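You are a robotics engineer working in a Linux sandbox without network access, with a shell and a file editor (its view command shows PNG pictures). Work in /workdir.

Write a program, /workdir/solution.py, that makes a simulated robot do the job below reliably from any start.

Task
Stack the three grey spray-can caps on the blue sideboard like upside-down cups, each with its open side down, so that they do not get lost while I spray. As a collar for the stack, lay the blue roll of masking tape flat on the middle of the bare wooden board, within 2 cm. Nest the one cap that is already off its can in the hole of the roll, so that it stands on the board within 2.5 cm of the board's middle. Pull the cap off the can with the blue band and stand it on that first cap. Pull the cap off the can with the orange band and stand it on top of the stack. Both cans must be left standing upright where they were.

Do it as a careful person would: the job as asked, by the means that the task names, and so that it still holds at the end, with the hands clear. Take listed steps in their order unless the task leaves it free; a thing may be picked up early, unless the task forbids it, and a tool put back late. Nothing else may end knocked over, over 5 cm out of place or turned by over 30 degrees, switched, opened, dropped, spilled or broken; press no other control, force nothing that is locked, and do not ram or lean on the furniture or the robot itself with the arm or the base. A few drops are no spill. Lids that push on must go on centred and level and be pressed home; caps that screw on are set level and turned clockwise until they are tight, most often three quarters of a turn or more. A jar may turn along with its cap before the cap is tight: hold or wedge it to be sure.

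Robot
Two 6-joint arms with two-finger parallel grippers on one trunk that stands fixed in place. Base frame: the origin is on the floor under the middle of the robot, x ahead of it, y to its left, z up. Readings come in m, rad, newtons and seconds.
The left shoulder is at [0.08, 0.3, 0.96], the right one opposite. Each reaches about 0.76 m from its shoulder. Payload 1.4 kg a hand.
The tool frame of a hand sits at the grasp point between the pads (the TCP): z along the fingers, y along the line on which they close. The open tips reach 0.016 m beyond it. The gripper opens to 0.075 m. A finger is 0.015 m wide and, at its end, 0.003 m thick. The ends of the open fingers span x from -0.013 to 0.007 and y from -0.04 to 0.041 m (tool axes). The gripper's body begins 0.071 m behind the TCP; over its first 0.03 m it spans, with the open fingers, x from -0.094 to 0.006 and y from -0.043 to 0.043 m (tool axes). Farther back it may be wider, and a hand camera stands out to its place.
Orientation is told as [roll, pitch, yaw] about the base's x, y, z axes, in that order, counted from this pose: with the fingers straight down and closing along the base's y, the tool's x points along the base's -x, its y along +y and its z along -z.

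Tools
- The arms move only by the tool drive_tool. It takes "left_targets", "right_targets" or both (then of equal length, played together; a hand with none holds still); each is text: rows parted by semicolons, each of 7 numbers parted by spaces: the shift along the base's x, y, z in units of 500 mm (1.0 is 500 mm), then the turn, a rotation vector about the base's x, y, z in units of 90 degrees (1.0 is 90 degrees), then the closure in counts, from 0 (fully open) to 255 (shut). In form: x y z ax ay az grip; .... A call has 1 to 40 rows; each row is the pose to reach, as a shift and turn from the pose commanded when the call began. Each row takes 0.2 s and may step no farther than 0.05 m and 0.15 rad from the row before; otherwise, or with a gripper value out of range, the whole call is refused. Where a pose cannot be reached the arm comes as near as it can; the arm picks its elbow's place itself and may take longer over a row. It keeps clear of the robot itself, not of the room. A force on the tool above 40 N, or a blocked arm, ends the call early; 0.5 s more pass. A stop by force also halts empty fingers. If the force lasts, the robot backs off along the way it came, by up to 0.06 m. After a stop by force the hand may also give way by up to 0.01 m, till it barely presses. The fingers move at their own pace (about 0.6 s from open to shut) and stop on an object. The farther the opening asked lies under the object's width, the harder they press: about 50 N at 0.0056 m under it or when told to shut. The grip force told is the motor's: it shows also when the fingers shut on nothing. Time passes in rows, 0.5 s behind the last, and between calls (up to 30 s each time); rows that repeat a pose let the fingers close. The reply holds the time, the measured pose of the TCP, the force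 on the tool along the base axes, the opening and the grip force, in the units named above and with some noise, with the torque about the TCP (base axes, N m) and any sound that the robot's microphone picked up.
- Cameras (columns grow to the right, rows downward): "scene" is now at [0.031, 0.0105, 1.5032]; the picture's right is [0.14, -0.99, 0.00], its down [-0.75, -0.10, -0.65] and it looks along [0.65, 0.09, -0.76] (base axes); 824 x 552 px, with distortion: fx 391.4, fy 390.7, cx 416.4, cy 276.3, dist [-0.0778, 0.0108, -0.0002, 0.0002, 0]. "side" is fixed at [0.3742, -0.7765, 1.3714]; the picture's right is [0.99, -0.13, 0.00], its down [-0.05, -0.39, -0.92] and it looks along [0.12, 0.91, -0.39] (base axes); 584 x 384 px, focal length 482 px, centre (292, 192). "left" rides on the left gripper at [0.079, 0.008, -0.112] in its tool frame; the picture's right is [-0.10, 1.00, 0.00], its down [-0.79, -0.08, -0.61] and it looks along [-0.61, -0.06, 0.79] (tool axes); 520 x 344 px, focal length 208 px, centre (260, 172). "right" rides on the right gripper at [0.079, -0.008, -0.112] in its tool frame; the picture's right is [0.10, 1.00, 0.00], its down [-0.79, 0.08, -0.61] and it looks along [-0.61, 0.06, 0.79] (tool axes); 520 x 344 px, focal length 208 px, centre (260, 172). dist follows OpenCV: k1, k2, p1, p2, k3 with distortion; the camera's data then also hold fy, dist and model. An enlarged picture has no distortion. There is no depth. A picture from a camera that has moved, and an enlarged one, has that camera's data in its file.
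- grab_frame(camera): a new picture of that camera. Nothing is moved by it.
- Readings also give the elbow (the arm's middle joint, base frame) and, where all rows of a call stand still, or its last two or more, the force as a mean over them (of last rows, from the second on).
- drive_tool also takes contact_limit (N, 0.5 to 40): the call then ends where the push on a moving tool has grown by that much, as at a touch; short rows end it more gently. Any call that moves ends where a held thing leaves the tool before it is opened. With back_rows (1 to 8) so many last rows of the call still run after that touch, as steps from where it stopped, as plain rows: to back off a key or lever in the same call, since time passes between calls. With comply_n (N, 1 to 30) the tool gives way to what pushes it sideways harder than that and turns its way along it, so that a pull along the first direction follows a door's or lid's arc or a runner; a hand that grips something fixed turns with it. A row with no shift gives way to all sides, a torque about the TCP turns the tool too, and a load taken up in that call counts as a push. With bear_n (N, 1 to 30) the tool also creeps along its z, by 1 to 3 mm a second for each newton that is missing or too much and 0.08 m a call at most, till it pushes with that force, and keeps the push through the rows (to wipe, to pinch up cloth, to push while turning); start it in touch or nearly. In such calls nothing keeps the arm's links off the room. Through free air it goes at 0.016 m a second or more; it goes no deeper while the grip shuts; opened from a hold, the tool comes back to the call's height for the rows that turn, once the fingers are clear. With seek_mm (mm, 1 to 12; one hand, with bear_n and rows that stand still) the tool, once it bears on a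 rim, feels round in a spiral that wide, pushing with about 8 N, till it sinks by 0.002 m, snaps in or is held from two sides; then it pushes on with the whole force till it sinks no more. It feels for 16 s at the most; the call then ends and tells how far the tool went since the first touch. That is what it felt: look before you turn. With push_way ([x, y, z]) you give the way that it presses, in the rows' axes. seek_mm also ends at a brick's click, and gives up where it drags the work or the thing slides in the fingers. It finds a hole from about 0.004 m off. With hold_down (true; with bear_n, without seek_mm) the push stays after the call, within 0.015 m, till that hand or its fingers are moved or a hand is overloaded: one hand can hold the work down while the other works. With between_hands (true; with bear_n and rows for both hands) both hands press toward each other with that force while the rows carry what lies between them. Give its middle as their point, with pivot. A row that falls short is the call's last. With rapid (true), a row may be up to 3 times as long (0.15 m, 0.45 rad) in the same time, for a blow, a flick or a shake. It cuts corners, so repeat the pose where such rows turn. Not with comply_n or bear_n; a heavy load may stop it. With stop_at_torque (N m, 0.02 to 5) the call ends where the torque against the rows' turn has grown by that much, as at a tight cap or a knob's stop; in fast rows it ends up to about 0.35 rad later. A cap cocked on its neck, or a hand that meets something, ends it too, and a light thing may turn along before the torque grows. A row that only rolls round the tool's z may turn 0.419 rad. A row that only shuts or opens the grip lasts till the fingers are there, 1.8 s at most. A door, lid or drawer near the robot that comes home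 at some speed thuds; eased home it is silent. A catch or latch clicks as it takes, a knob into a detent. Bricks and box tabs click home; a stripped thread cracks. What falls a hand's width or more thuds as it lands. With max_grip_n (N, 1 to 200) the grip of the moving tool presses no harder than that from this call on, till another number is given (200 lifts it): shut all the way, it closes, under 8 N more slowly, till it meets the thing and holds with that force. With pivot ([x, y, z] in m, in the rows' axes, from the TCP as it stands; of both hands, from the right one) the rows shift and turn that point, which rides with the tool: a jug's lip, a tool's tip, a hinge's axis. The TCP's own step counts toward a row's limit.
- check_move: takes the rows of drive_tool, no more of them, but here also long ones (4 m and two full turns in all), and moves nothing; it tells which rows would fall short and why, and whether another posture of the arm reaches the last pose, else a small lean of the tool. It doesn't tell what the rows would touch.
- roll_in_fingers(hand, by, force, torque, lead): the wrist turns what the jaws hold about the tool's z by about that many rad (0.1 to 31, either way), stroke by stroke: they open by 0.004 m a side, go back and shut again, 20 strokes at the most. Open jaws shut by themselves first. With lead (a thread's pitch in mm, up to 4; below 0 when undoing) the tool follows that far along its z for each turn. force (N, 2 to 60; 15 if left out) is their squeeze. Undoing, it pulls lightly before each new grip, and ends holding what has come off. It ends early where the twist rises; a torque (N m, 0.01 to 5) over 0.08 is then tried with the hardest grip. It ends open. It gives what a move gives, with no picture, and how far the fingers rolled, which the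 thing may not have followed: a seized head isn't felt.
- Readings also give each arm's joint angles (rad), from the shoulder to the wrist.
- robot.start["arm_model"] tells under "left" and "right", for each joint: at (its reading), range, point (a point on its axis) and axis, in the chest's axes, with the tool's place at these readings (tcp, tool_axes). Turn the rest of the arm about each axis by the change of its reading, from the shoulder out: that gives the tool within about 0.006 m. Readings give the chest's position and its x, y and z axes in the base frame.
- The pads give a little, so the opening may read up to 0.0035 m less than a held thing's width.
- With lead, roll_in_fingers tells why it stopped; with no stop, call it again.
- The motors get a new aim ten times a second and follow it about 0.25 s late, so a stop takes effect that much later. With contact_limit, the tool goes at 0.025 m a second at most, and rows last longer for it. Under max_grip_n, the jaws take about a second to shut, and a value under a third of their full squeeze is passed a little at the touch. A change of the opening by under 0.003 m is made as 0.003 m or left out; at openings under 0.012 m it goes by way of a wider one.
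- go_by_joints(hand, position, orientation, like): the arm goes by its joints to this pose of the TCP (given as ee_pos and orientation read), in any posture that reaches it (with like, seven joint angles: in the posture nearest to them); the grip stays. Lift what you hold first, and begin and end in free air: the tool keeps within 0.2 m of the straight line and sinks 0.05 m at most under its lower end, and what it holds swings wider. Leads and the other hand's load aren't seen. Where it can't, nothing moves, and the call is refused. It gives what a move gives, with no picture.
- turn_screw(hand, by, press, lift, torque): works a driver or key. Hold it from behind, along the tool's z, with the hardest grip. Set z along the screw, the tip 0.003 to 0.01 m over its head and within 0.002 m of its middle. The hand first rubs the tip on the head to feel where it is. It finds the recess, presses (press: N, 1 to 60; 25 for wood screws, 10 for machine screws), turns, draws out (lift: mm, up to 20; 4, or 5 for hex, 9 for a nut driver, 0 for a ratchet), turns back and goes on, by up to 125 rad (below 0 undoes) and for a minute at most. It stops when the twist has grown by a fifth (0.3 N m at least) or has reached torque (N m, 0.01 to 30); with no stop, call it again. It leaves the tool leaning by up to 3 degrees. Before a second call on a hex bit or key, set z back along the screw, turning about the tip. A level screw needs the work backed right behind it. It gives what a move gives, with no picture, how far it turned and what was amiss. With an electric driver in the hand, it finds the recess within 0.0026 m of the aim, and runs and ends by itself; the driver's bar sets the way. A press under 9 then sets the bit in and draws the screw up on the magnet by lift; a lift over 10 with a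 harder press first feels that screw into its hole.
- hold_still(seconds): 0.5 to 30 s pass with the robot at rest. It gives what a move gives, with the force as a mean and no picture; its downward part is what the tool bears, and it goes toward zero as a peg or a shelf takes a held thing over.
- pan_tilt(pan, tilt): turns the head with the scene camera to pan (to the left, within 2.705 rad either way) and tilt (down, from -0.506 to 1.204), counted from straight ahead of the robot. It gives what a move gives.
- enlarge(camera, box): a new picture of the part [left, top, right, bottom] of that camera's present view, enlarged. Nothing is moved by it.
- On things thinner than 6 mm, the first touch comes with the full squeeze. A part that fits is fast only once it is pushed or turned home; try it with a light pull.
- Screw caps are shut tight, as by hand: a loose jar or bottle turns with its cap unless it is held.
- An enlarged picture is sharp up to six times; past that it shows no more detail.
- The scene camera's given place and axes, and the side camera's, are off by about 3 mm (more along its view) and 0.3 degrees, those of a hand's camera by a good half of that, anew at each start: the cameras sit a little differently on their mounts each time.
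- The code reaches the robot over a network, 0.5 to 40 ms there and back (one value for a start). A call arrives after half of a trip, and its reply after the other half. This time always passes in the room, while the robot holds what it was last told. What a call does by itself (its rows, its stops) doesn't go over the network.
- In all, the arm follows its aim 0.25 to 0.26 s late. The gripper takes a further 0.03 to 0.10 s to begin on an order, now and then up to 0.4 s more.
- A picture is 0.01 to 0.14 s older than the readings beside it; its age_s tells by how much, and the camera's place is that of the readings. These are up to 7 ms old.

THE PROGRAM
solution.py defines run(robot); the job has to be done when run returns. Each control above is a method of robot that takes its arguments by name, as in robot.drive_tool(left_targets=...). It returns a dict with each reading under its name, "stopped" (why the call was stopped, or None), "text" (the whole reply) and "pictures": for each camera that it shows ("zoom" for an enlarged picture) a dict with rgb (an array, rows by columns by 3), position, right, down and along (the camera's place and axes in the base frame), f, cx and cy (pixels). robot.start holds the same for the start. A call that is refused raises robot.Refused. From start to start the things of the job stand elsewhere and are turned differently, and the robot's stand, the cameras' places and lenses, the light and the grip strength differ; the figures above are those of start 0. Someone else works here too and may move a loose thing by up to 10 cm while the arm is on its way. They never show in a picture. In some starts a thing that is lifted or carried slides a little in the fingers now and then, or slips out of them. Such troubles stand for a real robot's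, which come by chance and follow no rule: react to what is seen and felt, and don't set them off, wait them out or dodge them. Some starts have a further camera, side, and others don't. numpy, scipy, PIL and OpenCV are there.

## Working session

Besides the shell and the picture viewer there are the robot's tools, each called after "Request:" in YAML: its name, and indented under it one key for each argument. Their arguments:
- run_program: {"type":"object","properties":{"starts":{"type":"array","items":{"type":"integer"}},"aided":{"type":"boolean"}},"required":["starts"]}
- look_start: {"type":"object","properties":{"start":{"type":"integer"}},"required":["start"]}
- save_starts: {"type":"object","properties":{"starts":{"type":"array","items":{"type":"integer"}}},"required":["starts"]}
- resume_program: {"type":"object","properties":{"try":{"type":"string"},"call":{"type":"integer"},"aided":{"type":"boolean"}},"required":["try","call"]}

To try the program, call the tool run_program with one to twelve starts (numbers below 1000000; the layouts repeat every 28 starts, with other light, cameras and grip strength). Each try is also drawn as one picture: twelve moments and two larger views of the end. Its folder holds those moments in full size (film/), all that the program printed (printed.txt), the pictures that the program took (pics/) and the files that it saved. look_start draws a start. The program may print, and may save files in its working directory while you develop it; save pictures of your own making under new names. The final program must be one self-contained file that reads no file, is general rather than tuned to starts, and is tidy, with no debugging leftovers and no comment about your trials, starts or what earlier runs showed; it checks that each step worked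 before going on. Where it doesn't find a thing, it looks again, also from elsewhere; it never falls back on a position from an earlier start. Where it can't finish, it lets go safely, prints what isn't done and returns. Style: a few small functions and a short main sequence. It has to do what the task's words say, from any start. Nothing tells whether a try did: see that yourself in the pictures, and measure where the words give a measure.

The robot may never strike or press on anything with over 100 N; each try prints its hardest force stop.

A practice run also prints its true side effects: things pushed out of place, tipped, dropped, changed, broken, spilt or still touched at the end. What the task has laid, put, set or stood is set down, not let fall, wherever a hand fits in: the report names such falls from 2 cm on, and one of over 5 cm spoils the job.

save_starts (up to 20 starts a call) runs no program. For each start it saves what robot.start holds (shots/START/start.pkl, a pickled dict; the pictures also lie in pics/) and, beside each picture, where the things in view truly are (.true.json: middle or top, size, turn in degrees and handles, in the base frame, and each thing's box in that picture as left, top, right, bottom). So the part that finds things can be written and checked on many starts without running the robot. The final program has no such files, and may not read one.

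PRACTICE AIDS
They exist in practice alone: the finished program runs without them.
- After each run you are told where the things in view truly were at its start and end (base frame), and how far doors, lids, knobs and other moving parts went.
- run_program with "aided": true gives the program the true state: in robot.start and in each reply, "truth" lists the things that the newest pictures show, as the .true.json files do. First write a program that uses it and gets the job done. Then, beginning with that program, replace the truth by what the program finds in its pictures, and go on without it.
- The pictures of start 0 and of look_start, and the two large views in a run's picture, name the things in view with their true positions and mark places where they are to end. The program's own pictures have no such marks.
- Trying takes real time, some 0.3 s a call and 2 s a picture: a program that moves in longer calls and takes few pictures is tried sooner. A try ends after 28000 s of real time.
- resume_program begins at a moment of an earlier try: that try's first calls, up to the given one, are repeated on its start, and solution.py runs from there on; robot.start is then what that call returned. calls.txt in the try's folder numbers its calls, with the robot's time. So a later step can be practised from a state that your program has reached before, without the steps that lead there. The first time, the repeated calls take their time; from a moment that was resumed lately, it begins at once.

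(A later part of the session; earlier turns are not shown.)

Request:
run_program:
  starts: [617,619,620,622,623,625,627,628,630,631,633,634]

```text
start 617: the program ran to its end; ended at 701 s after 545 calls; force stops 0; side effects: none; picture: runs/067_start617/film.png
truly, at the start (base frame, m): masking tape middle [0.478, 0.012, 0.812], turned 6.0 degrees; bare sample board middle [0.647, -0.116, 0.809], turned 74.0 degrees; lid middle [0.46, -0.139, 0.826], turned 90.0 degrees; spray can middle [0.595, 0.091, 0.889], turned -15.0 degrees; lid middle [0.595, 0.091, 0.973], turned -15.0 degrees; spray can middle [0.432, -0.238, 0.889], turned 40.0 degrees; lid middle [0.432, -0.238, 0.973], turned 40.0 degrees; dial middle [0.47, 0.341, 0.848], turned to 0.0 degrees (shut 0.0, open 355.0); kitchen timer middle [0.47, 0.341, 0.817], turned 90.0 degrees; kitchen scale middle [0.66, 0.291, 0.809], turned 90.0 degrees; hand vacuum power button middle [0.556, -0.442, 0.952], slid to -0.0 (shut 0.0, open 0.002); top sideboard drawer middle [0.524, -0.15, 0.63], slid to 0.0 (shut 0.0, open 0.308); hand vacuum middle [0.57, -0.521, 0.876], turned 100.0 degrees; kitchen scale tare button middle [0.746, 0.346, 0.819], slid to -0.0 (shut 0.0, open 0.002)
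truly, at the end (base frame, m): masking tape middle [0.65, -0.111, 0.83], turned 19.0 degrees; bare sample board middle [0.647, -0.116, 0.809], turned 74.0 degrees; lid middle [0.65, -0.113, 0.844], turned 126.0 degrees; spray can middle [0.595, 0.089, 0.889], turned -15.0 degrees; lid middle [0.647, -0.112, 0.895], turned -161.0 degrees; spray can middle [0.432, -0.241, 0.889], turned 39.0 degrees; lid middle [0.646, -0.113, 0.947], turned 123.0 degrees; hand vacuum power button middle [0.556, -0.442, 0.952], slid to -0.0 (shut 0.0, open 0.002); dial middle [0.47, 0.341, 0.848], turned to 0.0 degrees (shut 0.0, open 355.0); kitchen timer middle [0.47, 0.341, 0.817], turned 90.0 degrees; hand vacuum middle [0.57, -0.521, 0.876], turned 100.0 degrees
truly, parts that move: dial turns from 0 (shut) to 355 (open) degrees: 0 at the start, 0 to 0 on the way, 0 at the end; hand vacuum power button slides from 0 (shut) to 2 (open) mm: -0 at the start, -0 to -0 on the way, -0 at the end; top sideboard drawer slides from 0 (shut) to 308 (open) mm: 0 at the start, 0 to 0 on the way, 0 at the end; kitchen scale tare button slides from 0 (shut) to 2 (open) mm: -0 at the start, -0 to -0 on the way, -0 at the end
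Setback: the board was not found.
Setback: a cap was not found.
Setback: a cap was not found.
Setback: a cap was not found.
The caps are stacked in the roll and both cans are in their places.

start 619: the program ran to its end; ended at 501 s after 414 calls; force stops 0; side effects: none; picture: runs/067_start619/film.png
truly, at the start (base frame, m): masking tape middle [0.446, 0.001, 0.812], turned -87.0 degrees; bare sample board middle [0.645, 0.033, 0.809], turned 106.0 degrees; lid middle [0.46, -0.126, 0.826], turned 90.0 degrees; spray can middle [0.449, 0.131, 0.889], turned 142.0 degrees; lid middle [0.449, 0.131, 0.973], turned 142.0 degrees; spray can middle [0.511, -0.205, 0.889], turned 91.0 degrees; lid middle [0.511, -0.205, 0.973], turned 91.0 degrees; dial middle [0.47, 0.354, 0.848], turned to 0.0 degrees (shut 0.0, open 355.0); kitchen timer middle [0.47, 0.354, 0.817], turned 90.0 degrees; hand vacuum power button middle [0.556, -0.442, 0.952], slid to -0.0 (shut 0.0, open 0.002); hand vacuum middle [0.57, -0.521, 0.876], turned 100.0 degrees; kitchen scale middle [0.66, 0.304, 0.809], turned 90.0 degrees; top sideboard drawer middle [0.524, -0.15, 0.63], slid to 0.0 (shut 0.0, open 0.308); kitchen scale tare button middle [0.746, 0.359, 0.819], slid to -0.0 (shut 0.0, open 0.002)
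truly, at the end (base frame, m): masking tape middle [0.638, 0.037, 0.83], turned -72.0 degrees; bare sample board middle [0.645, 0.033, 0.809], turned 106.0 degrees; lid middle [0.637, 0.035, 0.844], turned 122.0 degrees; spray can middle [0.442, 0.127, 0.889], turned 145.0 degrees; lid middle [0.639, 0.037, 0.895], turned 0.0 degrees; spray can middle [0.511, -0.205, 0.889], turned 91.0 degrees; lid middle [0.639, 0.036, 0.947], turned -117.0 degrees; hand vacuum power button middle [0.556, -0.442, 0.952], slid to -0.0 (shut 0.0, open 0.002); dial middle [0.47, 0.354, 0.848], turned to 0.0 degrees (shut 0.0, open 355.0); kitchen timer middle [0.47, 0.354, 0.817], turned 90.0 degrees; hand vacuum middle [0.57, -0.521, 0.876], turned 100.0 degrees
truly, parts that move: dial turns from 0 (shut) to 355 (open) degrees: 0 at the start, 0 to 0 on the way, 0 at the end; hand vacuum power button slides from 0 (shut) to 2 (open) mm: -0 at the start, -0 to -0 on the way, -0 at the end; top sideboard drawer slides from 0 (shut) to 308 (open) mm: 0 at the start, 0 to 0 on the way, 0 at the end; kitchen scale tare button slides from 0 (shut) to 2 (open) mm: -0 at the start, -0 to -0 on the way, -0 at the end
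The caps are stacked in the roll and both cans are in their places.

start 620: the program ran to its end; ended at 499 s after 405 calls; force stops 0; side effects: none; picture: runs/067_start620/film.png
truly, at the start (base frame, m): masking tape middle [0.458, 0.023, 0.812], turned 27.0 degrees; bare sample board middle [0.655, 0.04, 0.809], turned 165.0 degrees; lid middle [0.46, -0.104, 0.826], turned 90.0 degrees; spray can middle [0.491, 0.164, 0.889], turned -99.0 degrees; lid middle [0.491, 0.164, 0.973], turned -99.0 degrees; spray can middle [0.577, -0.186, 0.889], turned -125.0 degrees; lid middle [0.577, -0.186, 0.973], turned -125.0 degrees; dial middle [0.47, 0.376, 0.848], turned to 0.0 degrees (shut 0.0, open 355.0); kitchen timer middle [0.47, 0.376, 0.817], turned 90.0 degrees; hand vacuum power button middle [0.556, -0.442, 0.952], slid to -0.0 (shut 0.0, open 0.002); hand vacuum middle [0.57, -0.521, 0.876], turned 100.0 degrees; kitchen scale middle [0.66, 0.326, 0.809], turned 90.0 degrees; top sideboard drawer middle [0.524, -0.15, 0.63], slid to 0.0 (shut 0.0, open 0.308); kitchen scale tare button middle [0.746, 0.381, 0.819], slid to -0.0 (shut 0.0, open 0.002)
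truly, at the end (base frame, m): masking tape middle [0.653, 0.039, 0.83], turned 40.0 degrees; bare sample board middle [0.655, 0.04, 0.809], turned 165.0 degrees; lid middle [0.653, 0.04, 0.844], turned 135.0 degrees; spray can middle [0.493, 0.158, 0.889], turned -100.0 degrees; lid middle [0.652, 0.04, 0.895], turned 99.0 degrees; spray can middle [0.576, -0.185, 0.889], turned -126.0 degrees; lid middle [0.652, 0.042, 0.947], turned 17.0 degrees; hand vacuum power button middle [0.556, -0.442, 0.952], slid to -0.0 (shut 0.0, open 0.002); dial middle [0.47, 0.376, 0.848], turned to 0.0 degrees (shut 0.0, open 355.0); kitchen timer middle [0.47, 0.376, 0.817], turned 90.0 degrees; hand vacuum middle [0.57, -0.521, 0.876], turned 100.0 degrees
truly, parts that move: dial turns from 0 (shut) to 355 (open) degrees: 0 at the start, 0 to 0 on the way, 0 at the end; hand vacuum power button slides from 0 (shut) to 2 (open) mm: -0 at the start, -0 to -0 on the way, -0 at the end; top sideboard drawer slides from 0 (shut) to 308 (open) mm: 0 at the start, 0 to 0 on the way, 0 at the end; kitchen scale tare button slides from 0 (shut) to 2 (open) mm: -0 at the start, -0 to -0 on the way, -0 at the end
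The caps are stacked in the roll and both cans are in their places.

start 622: the program ran to its end; ended at 493 s after 397 calls; force stops 0; side effects: none; picture: runs/067_start622/film.png
truly, at the start (base frame, m): masking tape middle [0.423, 0.005, 0.812], turned 85.0 degrees; bare sample board middle [0.691, 0.03, 0.809], turned -8.0 degrees; lid middle [0.46, -0.102, 0.826], turned 90.0 degrees; spray can middle [0.445, 0.166, 0.889], turned 90.0 degrees; lid middle [0.445, 0.166, 0.973], turned 90.0 degrees; spray can middle [0.495, -0.202, 0.889], turned -88.0 degrees; lid middle [0.495, -0.202, 0.973], turned -88.0 degrees; dial middle [0.47, 0.378, 0.848], turned to 0.0 degrees (shut 0.0, open 355.0); kitchen timer middle [0.47, 0.378, 0.817], turned 90.0 degrees; hand vacuum power button middle [0.556, -0.442, 0.952], slid to -0.0 (shut 0.0, open 0.002); hand vacuum middle [0.57, -0.521, 0.876], turned 100.0 degrees; kitchen scale middle [0.66, 0.328, 0.809], turned 90.0 degrees; top sideboard drawer middle [0.524, -0.15, 0.63], slid to 0.0 (shut 0.0, open 0.308); kitchen scale tare button middle [0.746, 0.383, 0.819], slid to -0.0 (shut 0.0, open 0.002)
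truly, at the end (base frame, m): masking tape middle [0.684, 0.027, 0.83], turned 96.0 degrees; bare sample board middle [0.691, 0.03, 0.809], turned -8.0 degrees; lid middle [0.683, 0.028, 0.844], turned 117.0 degrees; spray can middle [0.443, 0.168, 0.889], turned 89.0 degrees; lid middle [0.684, 0.026, 0.895], turned 6.0 degrees; spray can middle [0.496, -0.202, 0.889], turned -89.0 degrees; lid middle [0.685, 0.026, 0.947], turned 94.0 degrees; hand vacuum power button middle [0.556, -0.442, 0.952], slid to -0.0 (shut 0.0, open 0.002); dial middle [0.47, 0.378, 0.848], turned to 0.0 degrees (shut 0.0, open 355.0); kitchen timer middle [0.47, 0.378, 0.817], turned 90.0 degrees; hand vacuum middle [0.57, -0.521, 0.876], turned 100.0 degrees
truly, parts that move: dial turns from 0 (shut) to 355 (open) degrees: 0 at the start, 0 to 0 on the way, 0 at the end; hand vacuum power button slides from 0 (shut) to 2 (open) mm: -0 at the start, -0 to -0 on the way, -0 at the end; top sideboard drawer slides from 0 (shut) to 308 (open) mm: 0 at the start, 0 to 0 on the way, 0 at the end; kitchen scale tare button slides from 0 (shut) to 2 (open) mm: -0 at the start, -0 to -0 on the way, -0 at the end
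The caps are stacked in the roll and both cans are in their places.

start 623: the program ran to its end; ended at 507 s after 406 calls; force stops 0; side effects: none; picture: runs/067_start623/film.png
truly, at the start (base frame, m): masking tape middle [0.392, 0.026, 0.812], turned -177.0 degrees; bare sample board middle [0.619, 0.082, 0.809], turned 80.0 degrees; lid middle [0.41, -0.078, 0.826], turned 90.0 degrees; spray can middle [0.389, 0.293, 0.889], turned -77.0 degrees; lid middle [0.389, 0.293, 0.973], turned -77.0 degrees; spray can middle [0.517, -0.133, 0.889], turned -66.0 degrees; lid middle [0.517, -0.133, 0.973], turned -66.0 degrees; dial middle [0.42, 0.402, 0.848], turned to 0.0 degrees (shut 0.0, open 355.0); kitchen timer middle [0.42, 0.402, 0.817], turned 90.0 degrees; hand vacuum middle [0.52, -0.471, 0.876], turned 100.0 degrees; kitchen scale middle [0.61, 0.352, 0.809], turned 90.0 degrees; kitchen scale tare button middle [0.696, 0.407, 0.819], slid to -0.0 (shut 0.0, open 0.002); top sideboard drawer middle [0.474, -0.1, 0.63], slid to 0.0 (shut 0.0, open 0.308)
truly, at the end (base frame, m): masking tape middle [0.623, 0.08, 0.83], turned -155.0 degrees; bare sample board middle [0.619, 0.082, 0.809], turned 80.0 degrees; lid middle [0.622, 0.08, 0.844], turned 116.0 degrees; spray can middle [0.389, 0.289, 0.889], turned -77.0 degrees; lid middle [0.622, 0.08, 0.895], turned 109.0 degrees; spray can middle [0.516, -0.13, 0.889], turned -66.0 degrees; lid middle [0.624, 0.081, 0.947], turned 106.0 degrees; hand vacuum power button middle [0.506, -0.392, 0.952], slid to -0.0 (shut 0.0, open 0.002); dial middle [0.42, 0.402, 0.848], turned to 0.0 degrees (shut 0.0, open 355.0); kitchen timer middle [0.42, 0.402, 0.817], turned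 90.0 degrees; hand vacuum middle [0.52, -0.471, 0.876], turned 100.0 degrees; kitchen scale middle [0.61, 0.352, 0.809], turned 90.0 degrees
truly, parts that move: dial turns from 0 (shut) to 355 (open) degrees: 0 at the start, 0 to 0 on the way, 0 at the end; kitchen scale tare button slides from 0 (shut) to 2 (open) mm: -0 at the start, -0 to -0 on the way, -0 at the end; top sideboard drawer slides from 0 (shut) to 308 (open) mm: 0 at the start, 0 to 0 on the way, 0 at the end; hand vacuum power button slides from 0 (shut) to 2 (open) mm: -0 at the start, -0 to -0 on the way, -0 at the end
The caps are stacked in the roll and both cans are in their places.

start 625: the program ran to its end; ended at 592 s after 500 calls; force stops 0; side effects: none; picture: runs/067_start625/film.png
truly, at the start (base frame, m): masking tape middle [0.445, 0.066, 0.812], turned 94.0 degrees; bare sample board middle [0.628, -0.057, 0.809], turned -16.0 degrees; lid middle [0.46, -0.085, 0.826], turned 90.0 degrees; spray can middle [0.533, 0.206, 0.889], turned -160.0 degrees; lid middle [0.533, 0.206, 0.973], turned -160.0 degrees; spray can middle [0.449, -0.229, 0.889], turned 121.0 degrees; lid middle [0.449, -0.229, 0.973], turned 121.0 degrees; dial middle [0.47, 0.395, 0.848], turned to 0.0 degrees (shut 0.0, open 355.0); kitchen timer middle [0.47, 0.395, 0.817], turned 90.0 degrees; kitchen scale middle [0.66, 0.345, 0.809], turned 90.0 degrees; hand vacuum power button middle [0.556, -0.442, 0.952], slid to -0.0 (shut 0.0, open 0.002); hand vacuum middle [0.57, -0.521, 0.876], turned 100.0 degrees; top sideboard drawer middle [0.524, -0.15, 0.63], slid to 0.0 (shut 0.0, open 0.308)
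truly, at the end (base frame, m): masking tape middle [0.631, -0.054, 0.83], turned 110.0 degrees; bare sample board middle [0.628, -0.057, 0.809], turned -16.0 degrees; lid middle [0.633, -0.055, 0.844], turned 85.0 degrees; spray can middle [0.52, 0.198, 0.889], turned -163.0 degrees; lid middle [0.632, -0.055, 0.895], turned 84.0 degrees; spray can middle [0.448, -0.222, 0.889], turned 121.0 degrees; lid middle [0.634, -0.056, 0.947], turned -79.0 degrees; dial middle [0.47, 0.395, 0.848], turned to 0.0 degrees (shut 0.0, open 355.0); hand vacuum power button middle [0.556, -0.442, 0.952], slid to -0.0 (shut 0.0, open 0.002); kitchen timer middle [0.47, 0.395, 0.817], turned 90.0 degrees; hand vacuum middle [0.57, -0.521, 0.876], turned 100.0 degrees
truly, parts that move: dial turns from 0 (shut) to 355 (open) degrees: 0 at the start, 0 to 0 on the way, 0 at the end; hand vacuum power button slides from 0 (shut) to 2 (open) mm: -0 at the start, -0 to -0 on the way, -0 at the end; top sideboard drawer slides from 0 (shut) to 308 (open) mm: 0 at the start, 0 to 0 on the way, 0 at the end; kitchen scale tare button slides from 0 (shut) to 2 (open) mm: -0 at the start, -0 to -0 on the way, -0 at the end; left sideboard door turns from 0 (shut) to 108 (open) degrees: 0 at the start, 0 to 0 on the way, 0 at the end
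Setback: stopped in row 23 (left hand): the held thing left the tool; the commanded pose is now the measured one.
The caps are stacked in the roll and both cans are in their places.

start 627: the program ran to its end; ended at 559 s after 479 calls; force stops 0; side effects: none; picture: runs/067_start627/film.png
truly, at the start (base frame, m): masking tape middle [0.431, 0.038, 0.812], turned -172.0 degrees; bare sample board middle [0.648, 0.01, 0.809], turned 140.0 degrees; lid middle [0.41, -0.112, 0.826], turned 90.0 degrees; spray can middle [0.41, 0.246, 0.889], turned -69.0 degrees; lid middle [0.41, 0.246, 0.973], turned -69.0 degrees; spray can middle [0.547, -0.209, 0.889], turned 38.0 degrees; lid middle [0.547, -0.209, 0.973], turned 38.0 degrees; dial middle [0.42, 0.368, 0.848], turned to 0.0 degrees (shut 0.0, open 355.0); kitchen timer middle [0.42, 0.368, 0.817], turned 90.0 degrees; kitchen scale middle [0.61, 0.318, 0.809], turned 90.0 degrees; kitchen scale tare button middle [0.696, 0.373, 0.819], slid to -0.0 (shut 0.0, open 0.002); top sideboard drawer middle [0.474, -0.3, 0.63], slid to 0.0 (shut 0.0, open 0.308); hand vacuum power button middle [0.506, -0.592, 0.952], slid to -0.0 (shut 0.0, open 0.002); hand vacuum middle [0.52, -0.671, 0.876], turned 100.0 degrees
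truly, at the end (base frame, m): masking tape middle [0.654, 0.012, 0.83], turned -146.0 degrees; bare sample board middle [0.648, 0.01, 0.809], turned 140.0 degrees; lid middle [0.656, 0.009, 0.844], turned 114.0 degrees; spray can middle [0.411, 0.244, 0.889], turned -68.0 degrees; lid middle [0.655, 0.008, 0.895], turned 114.0 degrees; spray can middle [0.547, -0.207, 0.889], turned 38.0 degrees; lid middle [0.656, 0.007, 0.947], turned 161.0 degrees; dial middle [0.42, 0.368, 0.848], turned to 0.0 degrees (shut 0.0, open 355.0); kitchen timer middle [0.42, 0.368, 0.817], turned 90.0 degrees; hand vacuum power button middle [0.506, -0.592, 0.952], slid to -0.0 (shut 0.0, open 0.002); hand vacuum middle [0.52, -0.671, 0.876], turned 100.0 degrees; kitchen scale middle [0.61, 0.318, 0.809], turned 90.0 degrees
truly, parts that move: dial turns from 0 (shut) to 355 (open) degrees: 0 at the start, 0 to 0 on the way, 0 at the end; kitchen scale tare button slides from 0 (shut) to 2 (open) mm: -0 at the start, -0 to -0 on the way, -0 at the end; top sideboard drawer slides from 0 (shut) to 308 (open) mm: 0 at the start, 0 to 0 on the way, 0 at the end; hand vacuum power button slides from 0 (shut) to 2 (open) mm: -0 at the start, -0 to -0 on the way, -0 at the end; left sideboard door turns from 0 (shut) to 108 (open) degrees: 0 at the start, 0 to 0 on the way, 0 at the end
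The caps are stacked in the roll and both cans are in their places.

start 628: the program ran to its end; ended at 573 s after 481 calls; force stops 0; side effects: none; picture: runs/067_start628/film.png
truly, at the start (base frame, m): masking tape middle [0.455, -0.076, 0.812], turned -37.0 degrees; bare sample board middle [0.669, -0.146, 0.809], turned -6.0 degrees; lid middle [0.46, -0.21, 0.826], turned 90.0 degrees; spray can middle [0.623, 0.053, 0.889], turned 110.0 degrees; lid middle [0.623, 0.053, 0.973], turned 110.0 degrees; spray can middle [0.549, -0.312, 0.889], turned 95.0 degrees; lid middle [0.549, -0.312, 0.973], turned 95.0 degrees; dial middle [0.47, 0.27, 0.848], turned to 0.0 degrees (shut 0.0, open 355.0); kitchen timer middle [0.47, 0.27, 0.817], turned 90.0 degrees; kitchen scale middle [0.66, 0.22, 0.809], turned 90.0 degrees; hand vacuum middle [0.57, -0.571, 0.876], turned 100.0 degrees; top sideboard drawer middle [0.524, -0.2, 0.63], slid to 0.0 (shut 0.0, open 0.308); kitchen scale tare button middle [0.746, 0.275, 0.819], slid to -0.0 (shut 0.0, open 0.002)
truly, at the end (base frame, m): masking tape middle [0.675, -0.143, 0.83], turned -45.0 degrees; bare sample board middle [0.669, -0.146, 0.809], turned -6.0 degrees; lid middle [0.675, -0.142, 0.844], turned 92.0 degrees; spray can middle [0.622, 0.052, 0.889], turned 111.0 degrees; lid middle [0.674, -0.143, 0.895], turned -26.0 degrees; spray can middle [0.547, -0.311, 0.889], turned 94.0 degrees; lid middle [0.676, -0.143, 0.947], turned -118.0 degrees; hand vacuum power button middle [0.556, -0.492, 0.952], slid to -0.0 (shut 0.0, open 0.002); dial middle [0.47, 0.27, 0.848], turned to 0.0 degrees (shut 0.0, open 355.0); kitchen timer middle [0.47, 0.27, 0.817], turned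 90.0 degrees; hand vacuum middle [0.57, -0.571, 0.876], turned 100.0 degrees
truly, parts that move: dial turns from 0 (shut) to 355 (open) degrees: 0 at the start, 0 to 0 on the way, 0 at the end; top sideboard drawer slides from 0 (shut) to 308 (open) mm: 0 at the start, 0 to 0 on the way, 0 at the end; kitchen scale tare button slides from 0 (shut) to 2 (open) mm: -0 at the start, -0 to -0 on the way, -0 at the end; hand vacuum power button slides from 0 (shut) to 2 (open) mm: -0 at the start, -0 to -0 on the way, -0 at the end
The caps are stacked in the roll and both cans are in their places.

start 630: the program ran to its end; ended at 527 s after 444 calls; force stops 0; side effects: none; picture: runs/067_start630/film.png
truly, at the start (base frame, m): masking tape middle [0.45, 0.189, 0.812], turned -93.0 degrees; bare sample board middle [0.646, 0.048, 0.809], turned -88.0 degrees; lid middle [0.46, 0.046, 0.826], turned 90.0 degrees; spray can middle [0.511, 0.325, 0.889], turned -45.0 degrees; lid middle [0.511, 0.325, 0.973], turned -45.0 degrees; spray can middle [0.498, -0.071, 0.889], turned 170.0 degrees; lid middle [0.498, -0.071, 0.973], turned 170.0 degrees; hand vacuum middle [0.57, -0.471, 0.876], turned 100.0 degrees; dial middle [0.47, 0.526, 0.848], turned to 0.0 degrees (shut 0.0, open 355.0); kitchen timer middle [0.47, 0.526, 0.817], turned 90.0 degrees; top sideboard drawer middle [0.524, -0.1, 0.63], slid to 0.0 (shut 0.0, open 0.308); kitchen scale middle [0.66, 0.476, 0.809], turned 90.0 degrees
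truly, at the end (base frame, m): masking tape middle [0.65, 0.041, 0.83], turned -106.0 degrees; bare sample board middle [0.646, 0.048, 0.809], turned -88.0 degrees; lid middle [0.651, 0.042, 0.844], turned 99.0 degrees; spray can middle [0.511, 0.322, 0.889], turned -45.0 degrees; lid middle [0.651, 0.043, 0.895], turned 127.0 degrees; spray can middle [0.5, -0.068, 0.889], turned 170.0 degrees; lid middle [0.65, 0.042, 0.947], turned -36.0 degrees; hand vacuum power button middle [0.556, -0.392, 0.952], slid to -0.0 (shut 0.0, open 0.002); dial middle [0.47, 0.526, 0.848], turned to 0.0 degrees (shut 0.0, open 355.0); kitchen timer middle [0.47, 0.526, 0.817], turned 90.0 degrees; hand vacuum middle [0.57, -0.471, 0.876], turned 100.0 degrees; kitchen scale middle [0.66, 0.476, 0.809], turned 90.0 degrees
truly, parts that move: dial turns from 0 (shut) to 355 (open) degrees: 0 at the start, 0 to 0 on the way, 0 at the end; top sideboard drawer slides from 0 (shut) to 308 (open) mm: 0 at the start, 0 to 0 on the way, 0 at the end; hand vacuum power button slides from 0 (shut) to 2 (open) mm: -0 at the start, -0 to -0 on the way, -0 at the end; kitchen scale tare button slides from 0 (shut) to 2 (open) mm: -0 at the start, -0 to -0 on the way, -0 at the end
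The caps are stacked in the roll and both cans are in their places.

start 631: the program ran to its end; ended at 570 s after 456 calls; force stops 0; side effects: none; picture: runs/067_start631/film.png
truly, at the start (base frame, m): masking tape middle [0.48, 0.057, 0.812], turned 62.0 degrees; bare sample board middle [0.687, 0.102, 0.809], turned -92.0 degrees; lid middle [0.46, -0.065, 0.826], turned 90.0 degrees; spray can middle [0.481, 0.187, 0.889], turned 16.0 degrees; lid middle [0.481, 0.187, 0.973], turned 16.0 degrees; spray can middle [0.607, -0.122, 0.889], turned 89.0 degrees; lid middle [0.607, -0.122, 0.973], turned 89.0 degrees; dial middle [0.47, 0.415, 0.848], turned to 0.0 degrees (shut 0.0, open 355.0); kitchen timer middle [0.47, 0.415, 0.817], turned 90.0 degrees; hand vacuum middle [0.57, -0.521, 0.876], turned 100.0 degrees; kitchen scale middle [0.66, 0.365, 0.809], turned 90.0 degrees; top sideboard drawer middle [0.524, -0.15, 0.63], slid to 0.0 (shut 0.0, open 0.308)
truly, at the end (base frame, m): masking tape middle [0.682, 0.101, 0.83], turned 93.0 degrees; bare sample board middle [0.687, 0.102, 0.809], turned -92.0 degrees; lid middle [0.683, 0.104, 0.844], turned 135.0 degrees; spray can middle [0.482, 0.182, 0.889], turned 15.0 degrees; lid middle [0.683, 0.105, 0.895], turned -100.0 degrees; spray can middle [0.607, -0.123, 0.889], turned 89.0 degrees; lid middle [0.682, 0.106, 0.947], turned -119.0 degrees; dial middle [0.47, 0.415, 0.848], turned to 0.0 degrees (shut 0.0, open 355.0); hand vacuum power button middle [0.556, -0.442, 0.952], slid to -0.0 (shut 0.0, open 0.002); kitchen timer middle [0.47, 0.415, 0.817], turned 90.0 degrees; hand vacuum middle [0.57, -0.521, 0.876], turned 100.0 degrees; kitchen scale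 middle [0.66, 0.365, 0.809], turned 90.0 degrees
truly, parts that move: dial turns from 0 (shut) to 355 (open) degrees: 0 at the start, 0 to 0 on the way, 0 at the end; top sideboard drawer slides from 0 (shut) to 308 (open) mm: 0 at the start, 0 to 0 on the way, 0 at the end; hand vacuum power button slides from 0 (shut) to 2 (open) mm: -0 at the start, -0 to -0 on the way, -0 at the end; kitchen scale tare button slides from 0 (shut) to 2 (open) mm: -0 at the start, -0 to -0 on the way, -0 at the end
The caps are stacked in the roll and both cans are in their places.

start 633: the program ran to its end; ended at 507 s after 424 calls; force stops 0; side effects: none; picture: runs/067_start633/film.png
truly, at the start (base frame, m): masking tape middle [0.438, -0.008, 0.812], turned 9.0 degrees; bare sample board middle [0.653, 0.007, 0.809], turned 170.0 degrees; lid middle [0.46, -0.124, 0.826], turned 90.0 degrees; spray can middle [0.445, 0.172, 0.889], turned -154.0 degrees; lid middle [0.445, 0.172, 0.973], turned -154.0 degrees; spray can middle [0.519, -0.261, 0.889], turned -162.0 degrees; lid middle [0.519, -0.261, 0.973], turned -162.0 degrees; dial middle [0.47, 0.356, 0.848], turned to 0.0 degrees (shut 0.0, open 355.0); kitchen timer middle [0.47, 0.356, 0.817], turned 90.0 degrees; kitchen scale middle [0.66, 0.306, 0.809], turned 90.0 degrees; hand vacuum middle [0.57, -0.521, 0.876], turned 100.0 degrees; kitchen scale tare button middle [0.746, 0.361, 0.819], slid to -0.0 (shut 0.0, open 0.002); top sideboard drawer middle [0.524, -0.15, 0.63], slid to 0.0 (shut 0.0, open 0.308)
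truly, at the end (base frame, m): masking tape middle [0.646, 0.007, 0.83], turned 12.0 degrees; bare sample board middle [0.653, 0.007, 0.809], turned 170.0 degrees; lid middle [0.645, 0.007, 0.844], turned 91.0 degrees; spray can middle [0.446, 0.169, 0.889], turned -154.0 degrees; lid middle [0.646, 0.006, 0.895], turned 40.0 degrees; spray can middle [0.518, -0.256, 0.889], turned -162.0 degrees; lid middle [0.647, 0.008, 0.947], turned 13.0 degrees; hand vacuum power button middle [0.556, -0.442, 0.952], slid to -0.0 (shut 0.0, open 0.002); dial middle [0.47, 0.356, 0.848], turned to 0.0 degrees (shut 0.0, open 355.0); kitchen timer middle [0.47, 0.356, 0.817], turned 90.0 degrees; hand vacuum middle [0.57, -0.521, 0.876], turned 100.0 degrees
truly, parts that move: dial turns from 0 (shut) to 355 (open) degrees: 0 at the start, 0 to 0 on the way, 0 at the end; kitchen scale tare button slides from 0 (shut) to 2 (open) mm: -0 at the start, -0 to -0 on the way, -0 at the end; top sideboard drawer slides from 0 (shut) to 308 (open) mm: 0 at the start, 0 to 0 on the way, 0 at the end; hand vacuum power button slides from 0 (shut) to 2 (open) mm: -0 at the start, -0 to -0 on the way, -0 at the end
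The caps are stacked in the roll and both cans are in their places.

start 634: the program ran to its end; ended at 513 s after 415 calls; force stops 0; side effects: none; picture: runs/067_start634/film.png
truly, at the start (base frame, m): masking tape middle [0.47, 0.069, 0.812], turned 90.0 degrees; bare sample board middle [0.654, 0.066, 0.809], turned 15.0 degrees; lid middle [0.46, -0.061, 0.826], turned 90.0 degrees; spray can middle [0.474, 0.186, 0.889], turned 122.0 degrees; lid middle [0.474, 0.186, 0.973], turned 122.0 degrees; spray can middle [0.415, -0.207, 0.889], turned -85.0 degrees; lid middle [0.415, -0.207, 0.973], turned -85.0 degrees; dial middle [0.47, 0.419, 0.848], turned to 0.0 degrees (shut 0.0, open 355.0); kitchen timer middle [0.47, 0.419, 0.817], turned 90.0 degrees; hand vacuum middle [0.57, -0.421, 0.876], turned 100.0 degrees; hand vacuum power button middle [0.556, -0.342, 0.952], slid to -0.0 (shut 0.0, open 0.002); kitchen scale middle [0.66, 0.369, 0.809], turned 90.0 degrees
truly, at the end (base frame, m): masking tape middle [0.657, 0.065, 0.83], turned 106.0 degrees; bare sample board middle [0.654, 0.066, 0.809], turned 15.0 degrees; lid middle [0.659, 0.067, 0.844], turned 129.0 degrees; spray can middle [0.475, 0.184, 0.889], turned 120.0 degrees; lid middle [0.66, 0.069, 0.895], turned -27.0 degrees; spray can middle [0.414, -0.209, 0.889], turned -85.0 degrees; lid middle [0.661, 0.068, 0.947], turned 29.0 degrees; dial middle [0.47, 0.419, 0.848], turned to 0.0 degrees (shut 0.0, open 355.0); hand vacuum power button middle [0.556, -0.342, 0.952], slid to -0.0 (shut 0.0, open 0.002); kitchen timer middle [0.47, 0.419, 0.817], turned 90.0 degrees; hand vacuum middle [0.57, -0.421, 0.876], turned 100.0 degrees
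truly, parts that move: dial turns from 0 (shut) to 355 (open) degrees: 0 at the start, 0 to 0 on the way, 0 at the end; hand vacuum power button slides from 0 (shut) to 2 (open) mm: -0 at the start, -0 to -0 on the way, -0 at the end; top sideboard drawer slides from 0 (shut) to 308 (open) mm: 0 at the start, 0 to 0 on the way, 0 at the end; kitchen scale tare button slides from 0 (shut) to 2 (open) mm: -0 at the start, -0 to -0 on the way, -0 at the end; middle sideboard drawer slides from 0 (shut) to 308 (open) mm: 0 at the start, 0 to 0 on the way, 0 at the end
The caps are stacked in the roll and both cans are in their places.
```

```bash
cd /workdir && cp solution.py good_067.py && python3 ends.py 067 && cat ends.py && cat runs/067_start617/calls.txt | awk '{printf "%s:%s ", $1,$4} NR>130{exit}'
```

```text
import glob,cv2,numpy as np,sys
ims=[]
for d in sorted(sum([glob.glob('runs/%s_*'%r) for r in sys.argv[1:]],[])):
    z=sorted(glob.glob(d+'/pics/*.png'),key=lambda f:int(f.split('/')[-1].split('_')[0]))
    i=max(k for k,f in enumerate(z) if 'scene' in f)
    a=cv2.resize(cv2.imread(z[i])[130:400,200:680],(400,225))
    im=cv2.imread(z[min(i+3,len(z)-1)]); h,w=im.shape[:2]; im=np.hstack([a,cv2.resize(im[:,w//5:-w//5],(202,225))])
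    cv2.putText(im,d.split('start')[1],(4,18),0,0.6,(0,0,255),2); ims.append(im)
while len(ims)%3: ims.append(ims[0]*0)
cv2.imwrite('/tmp/ends.png',np.vstack([np.hstack(ims[i:i+3]) for i in range(0,len(ims),3)]))
1:drive_tool 2:grab_frame 3:grab_frame 4:pan_tilt 5:grab_frame 6:enlarge 7:enlarge 8:enlarge 9:enlarge 10:enlarge 11:enlarge 12:enlarge 13:enlarge 14:enlarge 15:enlarge 16:enlarge 17:enlarge 18:enlarge 19:drive_tool 20:grab_frame 21:grab_frame 22:pan_tilt 23:grab_frame 24:enlarge 25:enlarge 26:enlarge 27:enlarge 28:enlarge 29:enlarge 30:drive_tool 31:grab_frame 32:drive_tool 33:grab_frame 34:drive_tool 35:grab_frame 36:drive_tool 37:grab_frame 38:drive_tool 39:drive_tool 40:grab_frame 41:drive_tool 42:grab_frame 43:drive_tool 44:grab_frame 45:drive_tool 46:grab_frame 47:drive_tool 48:pan_tilt 49:grab_frame 50:enlarge 51:enlarge 52:enlarge 53:enlarge 54:enlarge 55:enlarge 56:pan_tilt 57:grab_frame 58:enlarge 59:enlarge 60:enlarge 61:enlarge 62:enlarge 63:enlarge 64:enlarge 65:enlarge 66:enlarge 67:enlarge 68:pan_tilt 69:grab_frame 70:enlarge 71:enlarge 72:enlarge 73:enlarge 74:enlarge 75:enlarge 76:drive_tool 77:grab_frame 78:drive_tool 79:drive_tool 80:drive_tool 81:drive_tool 82:grab_frame 83:drive_tool 84:drive_tool 85:drive_tool 86:drive_tool 87:drive_tool 88:drive_tool 89:drive_tool 90:grab_frame 91:drive_tool 92:drive_tool 93:grab_frame 94:drive_tool 95:grab_frame 96:drive_tool 97:drive_tool 98:grab_frame 99:drive_tool 100:grab_frame 101:grab_frame 102:drive_tool 103:drive_tool 104:drive_tool 105:grab_frame 106:grab_frame 107:drive_tool 108:drive_tool 109:drive_tool 110:drive_tool 111:drive_tool 112:drive_tool 113:drive_tool 114:drive_tool 115:drive_tool 116:drive_tool 117:drive_tool 118:pan_tilt 119:grab_frame 120:enlarge 121:enlarge 122:enlarge 123:enlarge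 124:enlarge 125:enlarge 126:enlarge 127:enlarge 128:enlarge 129:enlarge 130:pan_tilt 131:grab_frame 
```

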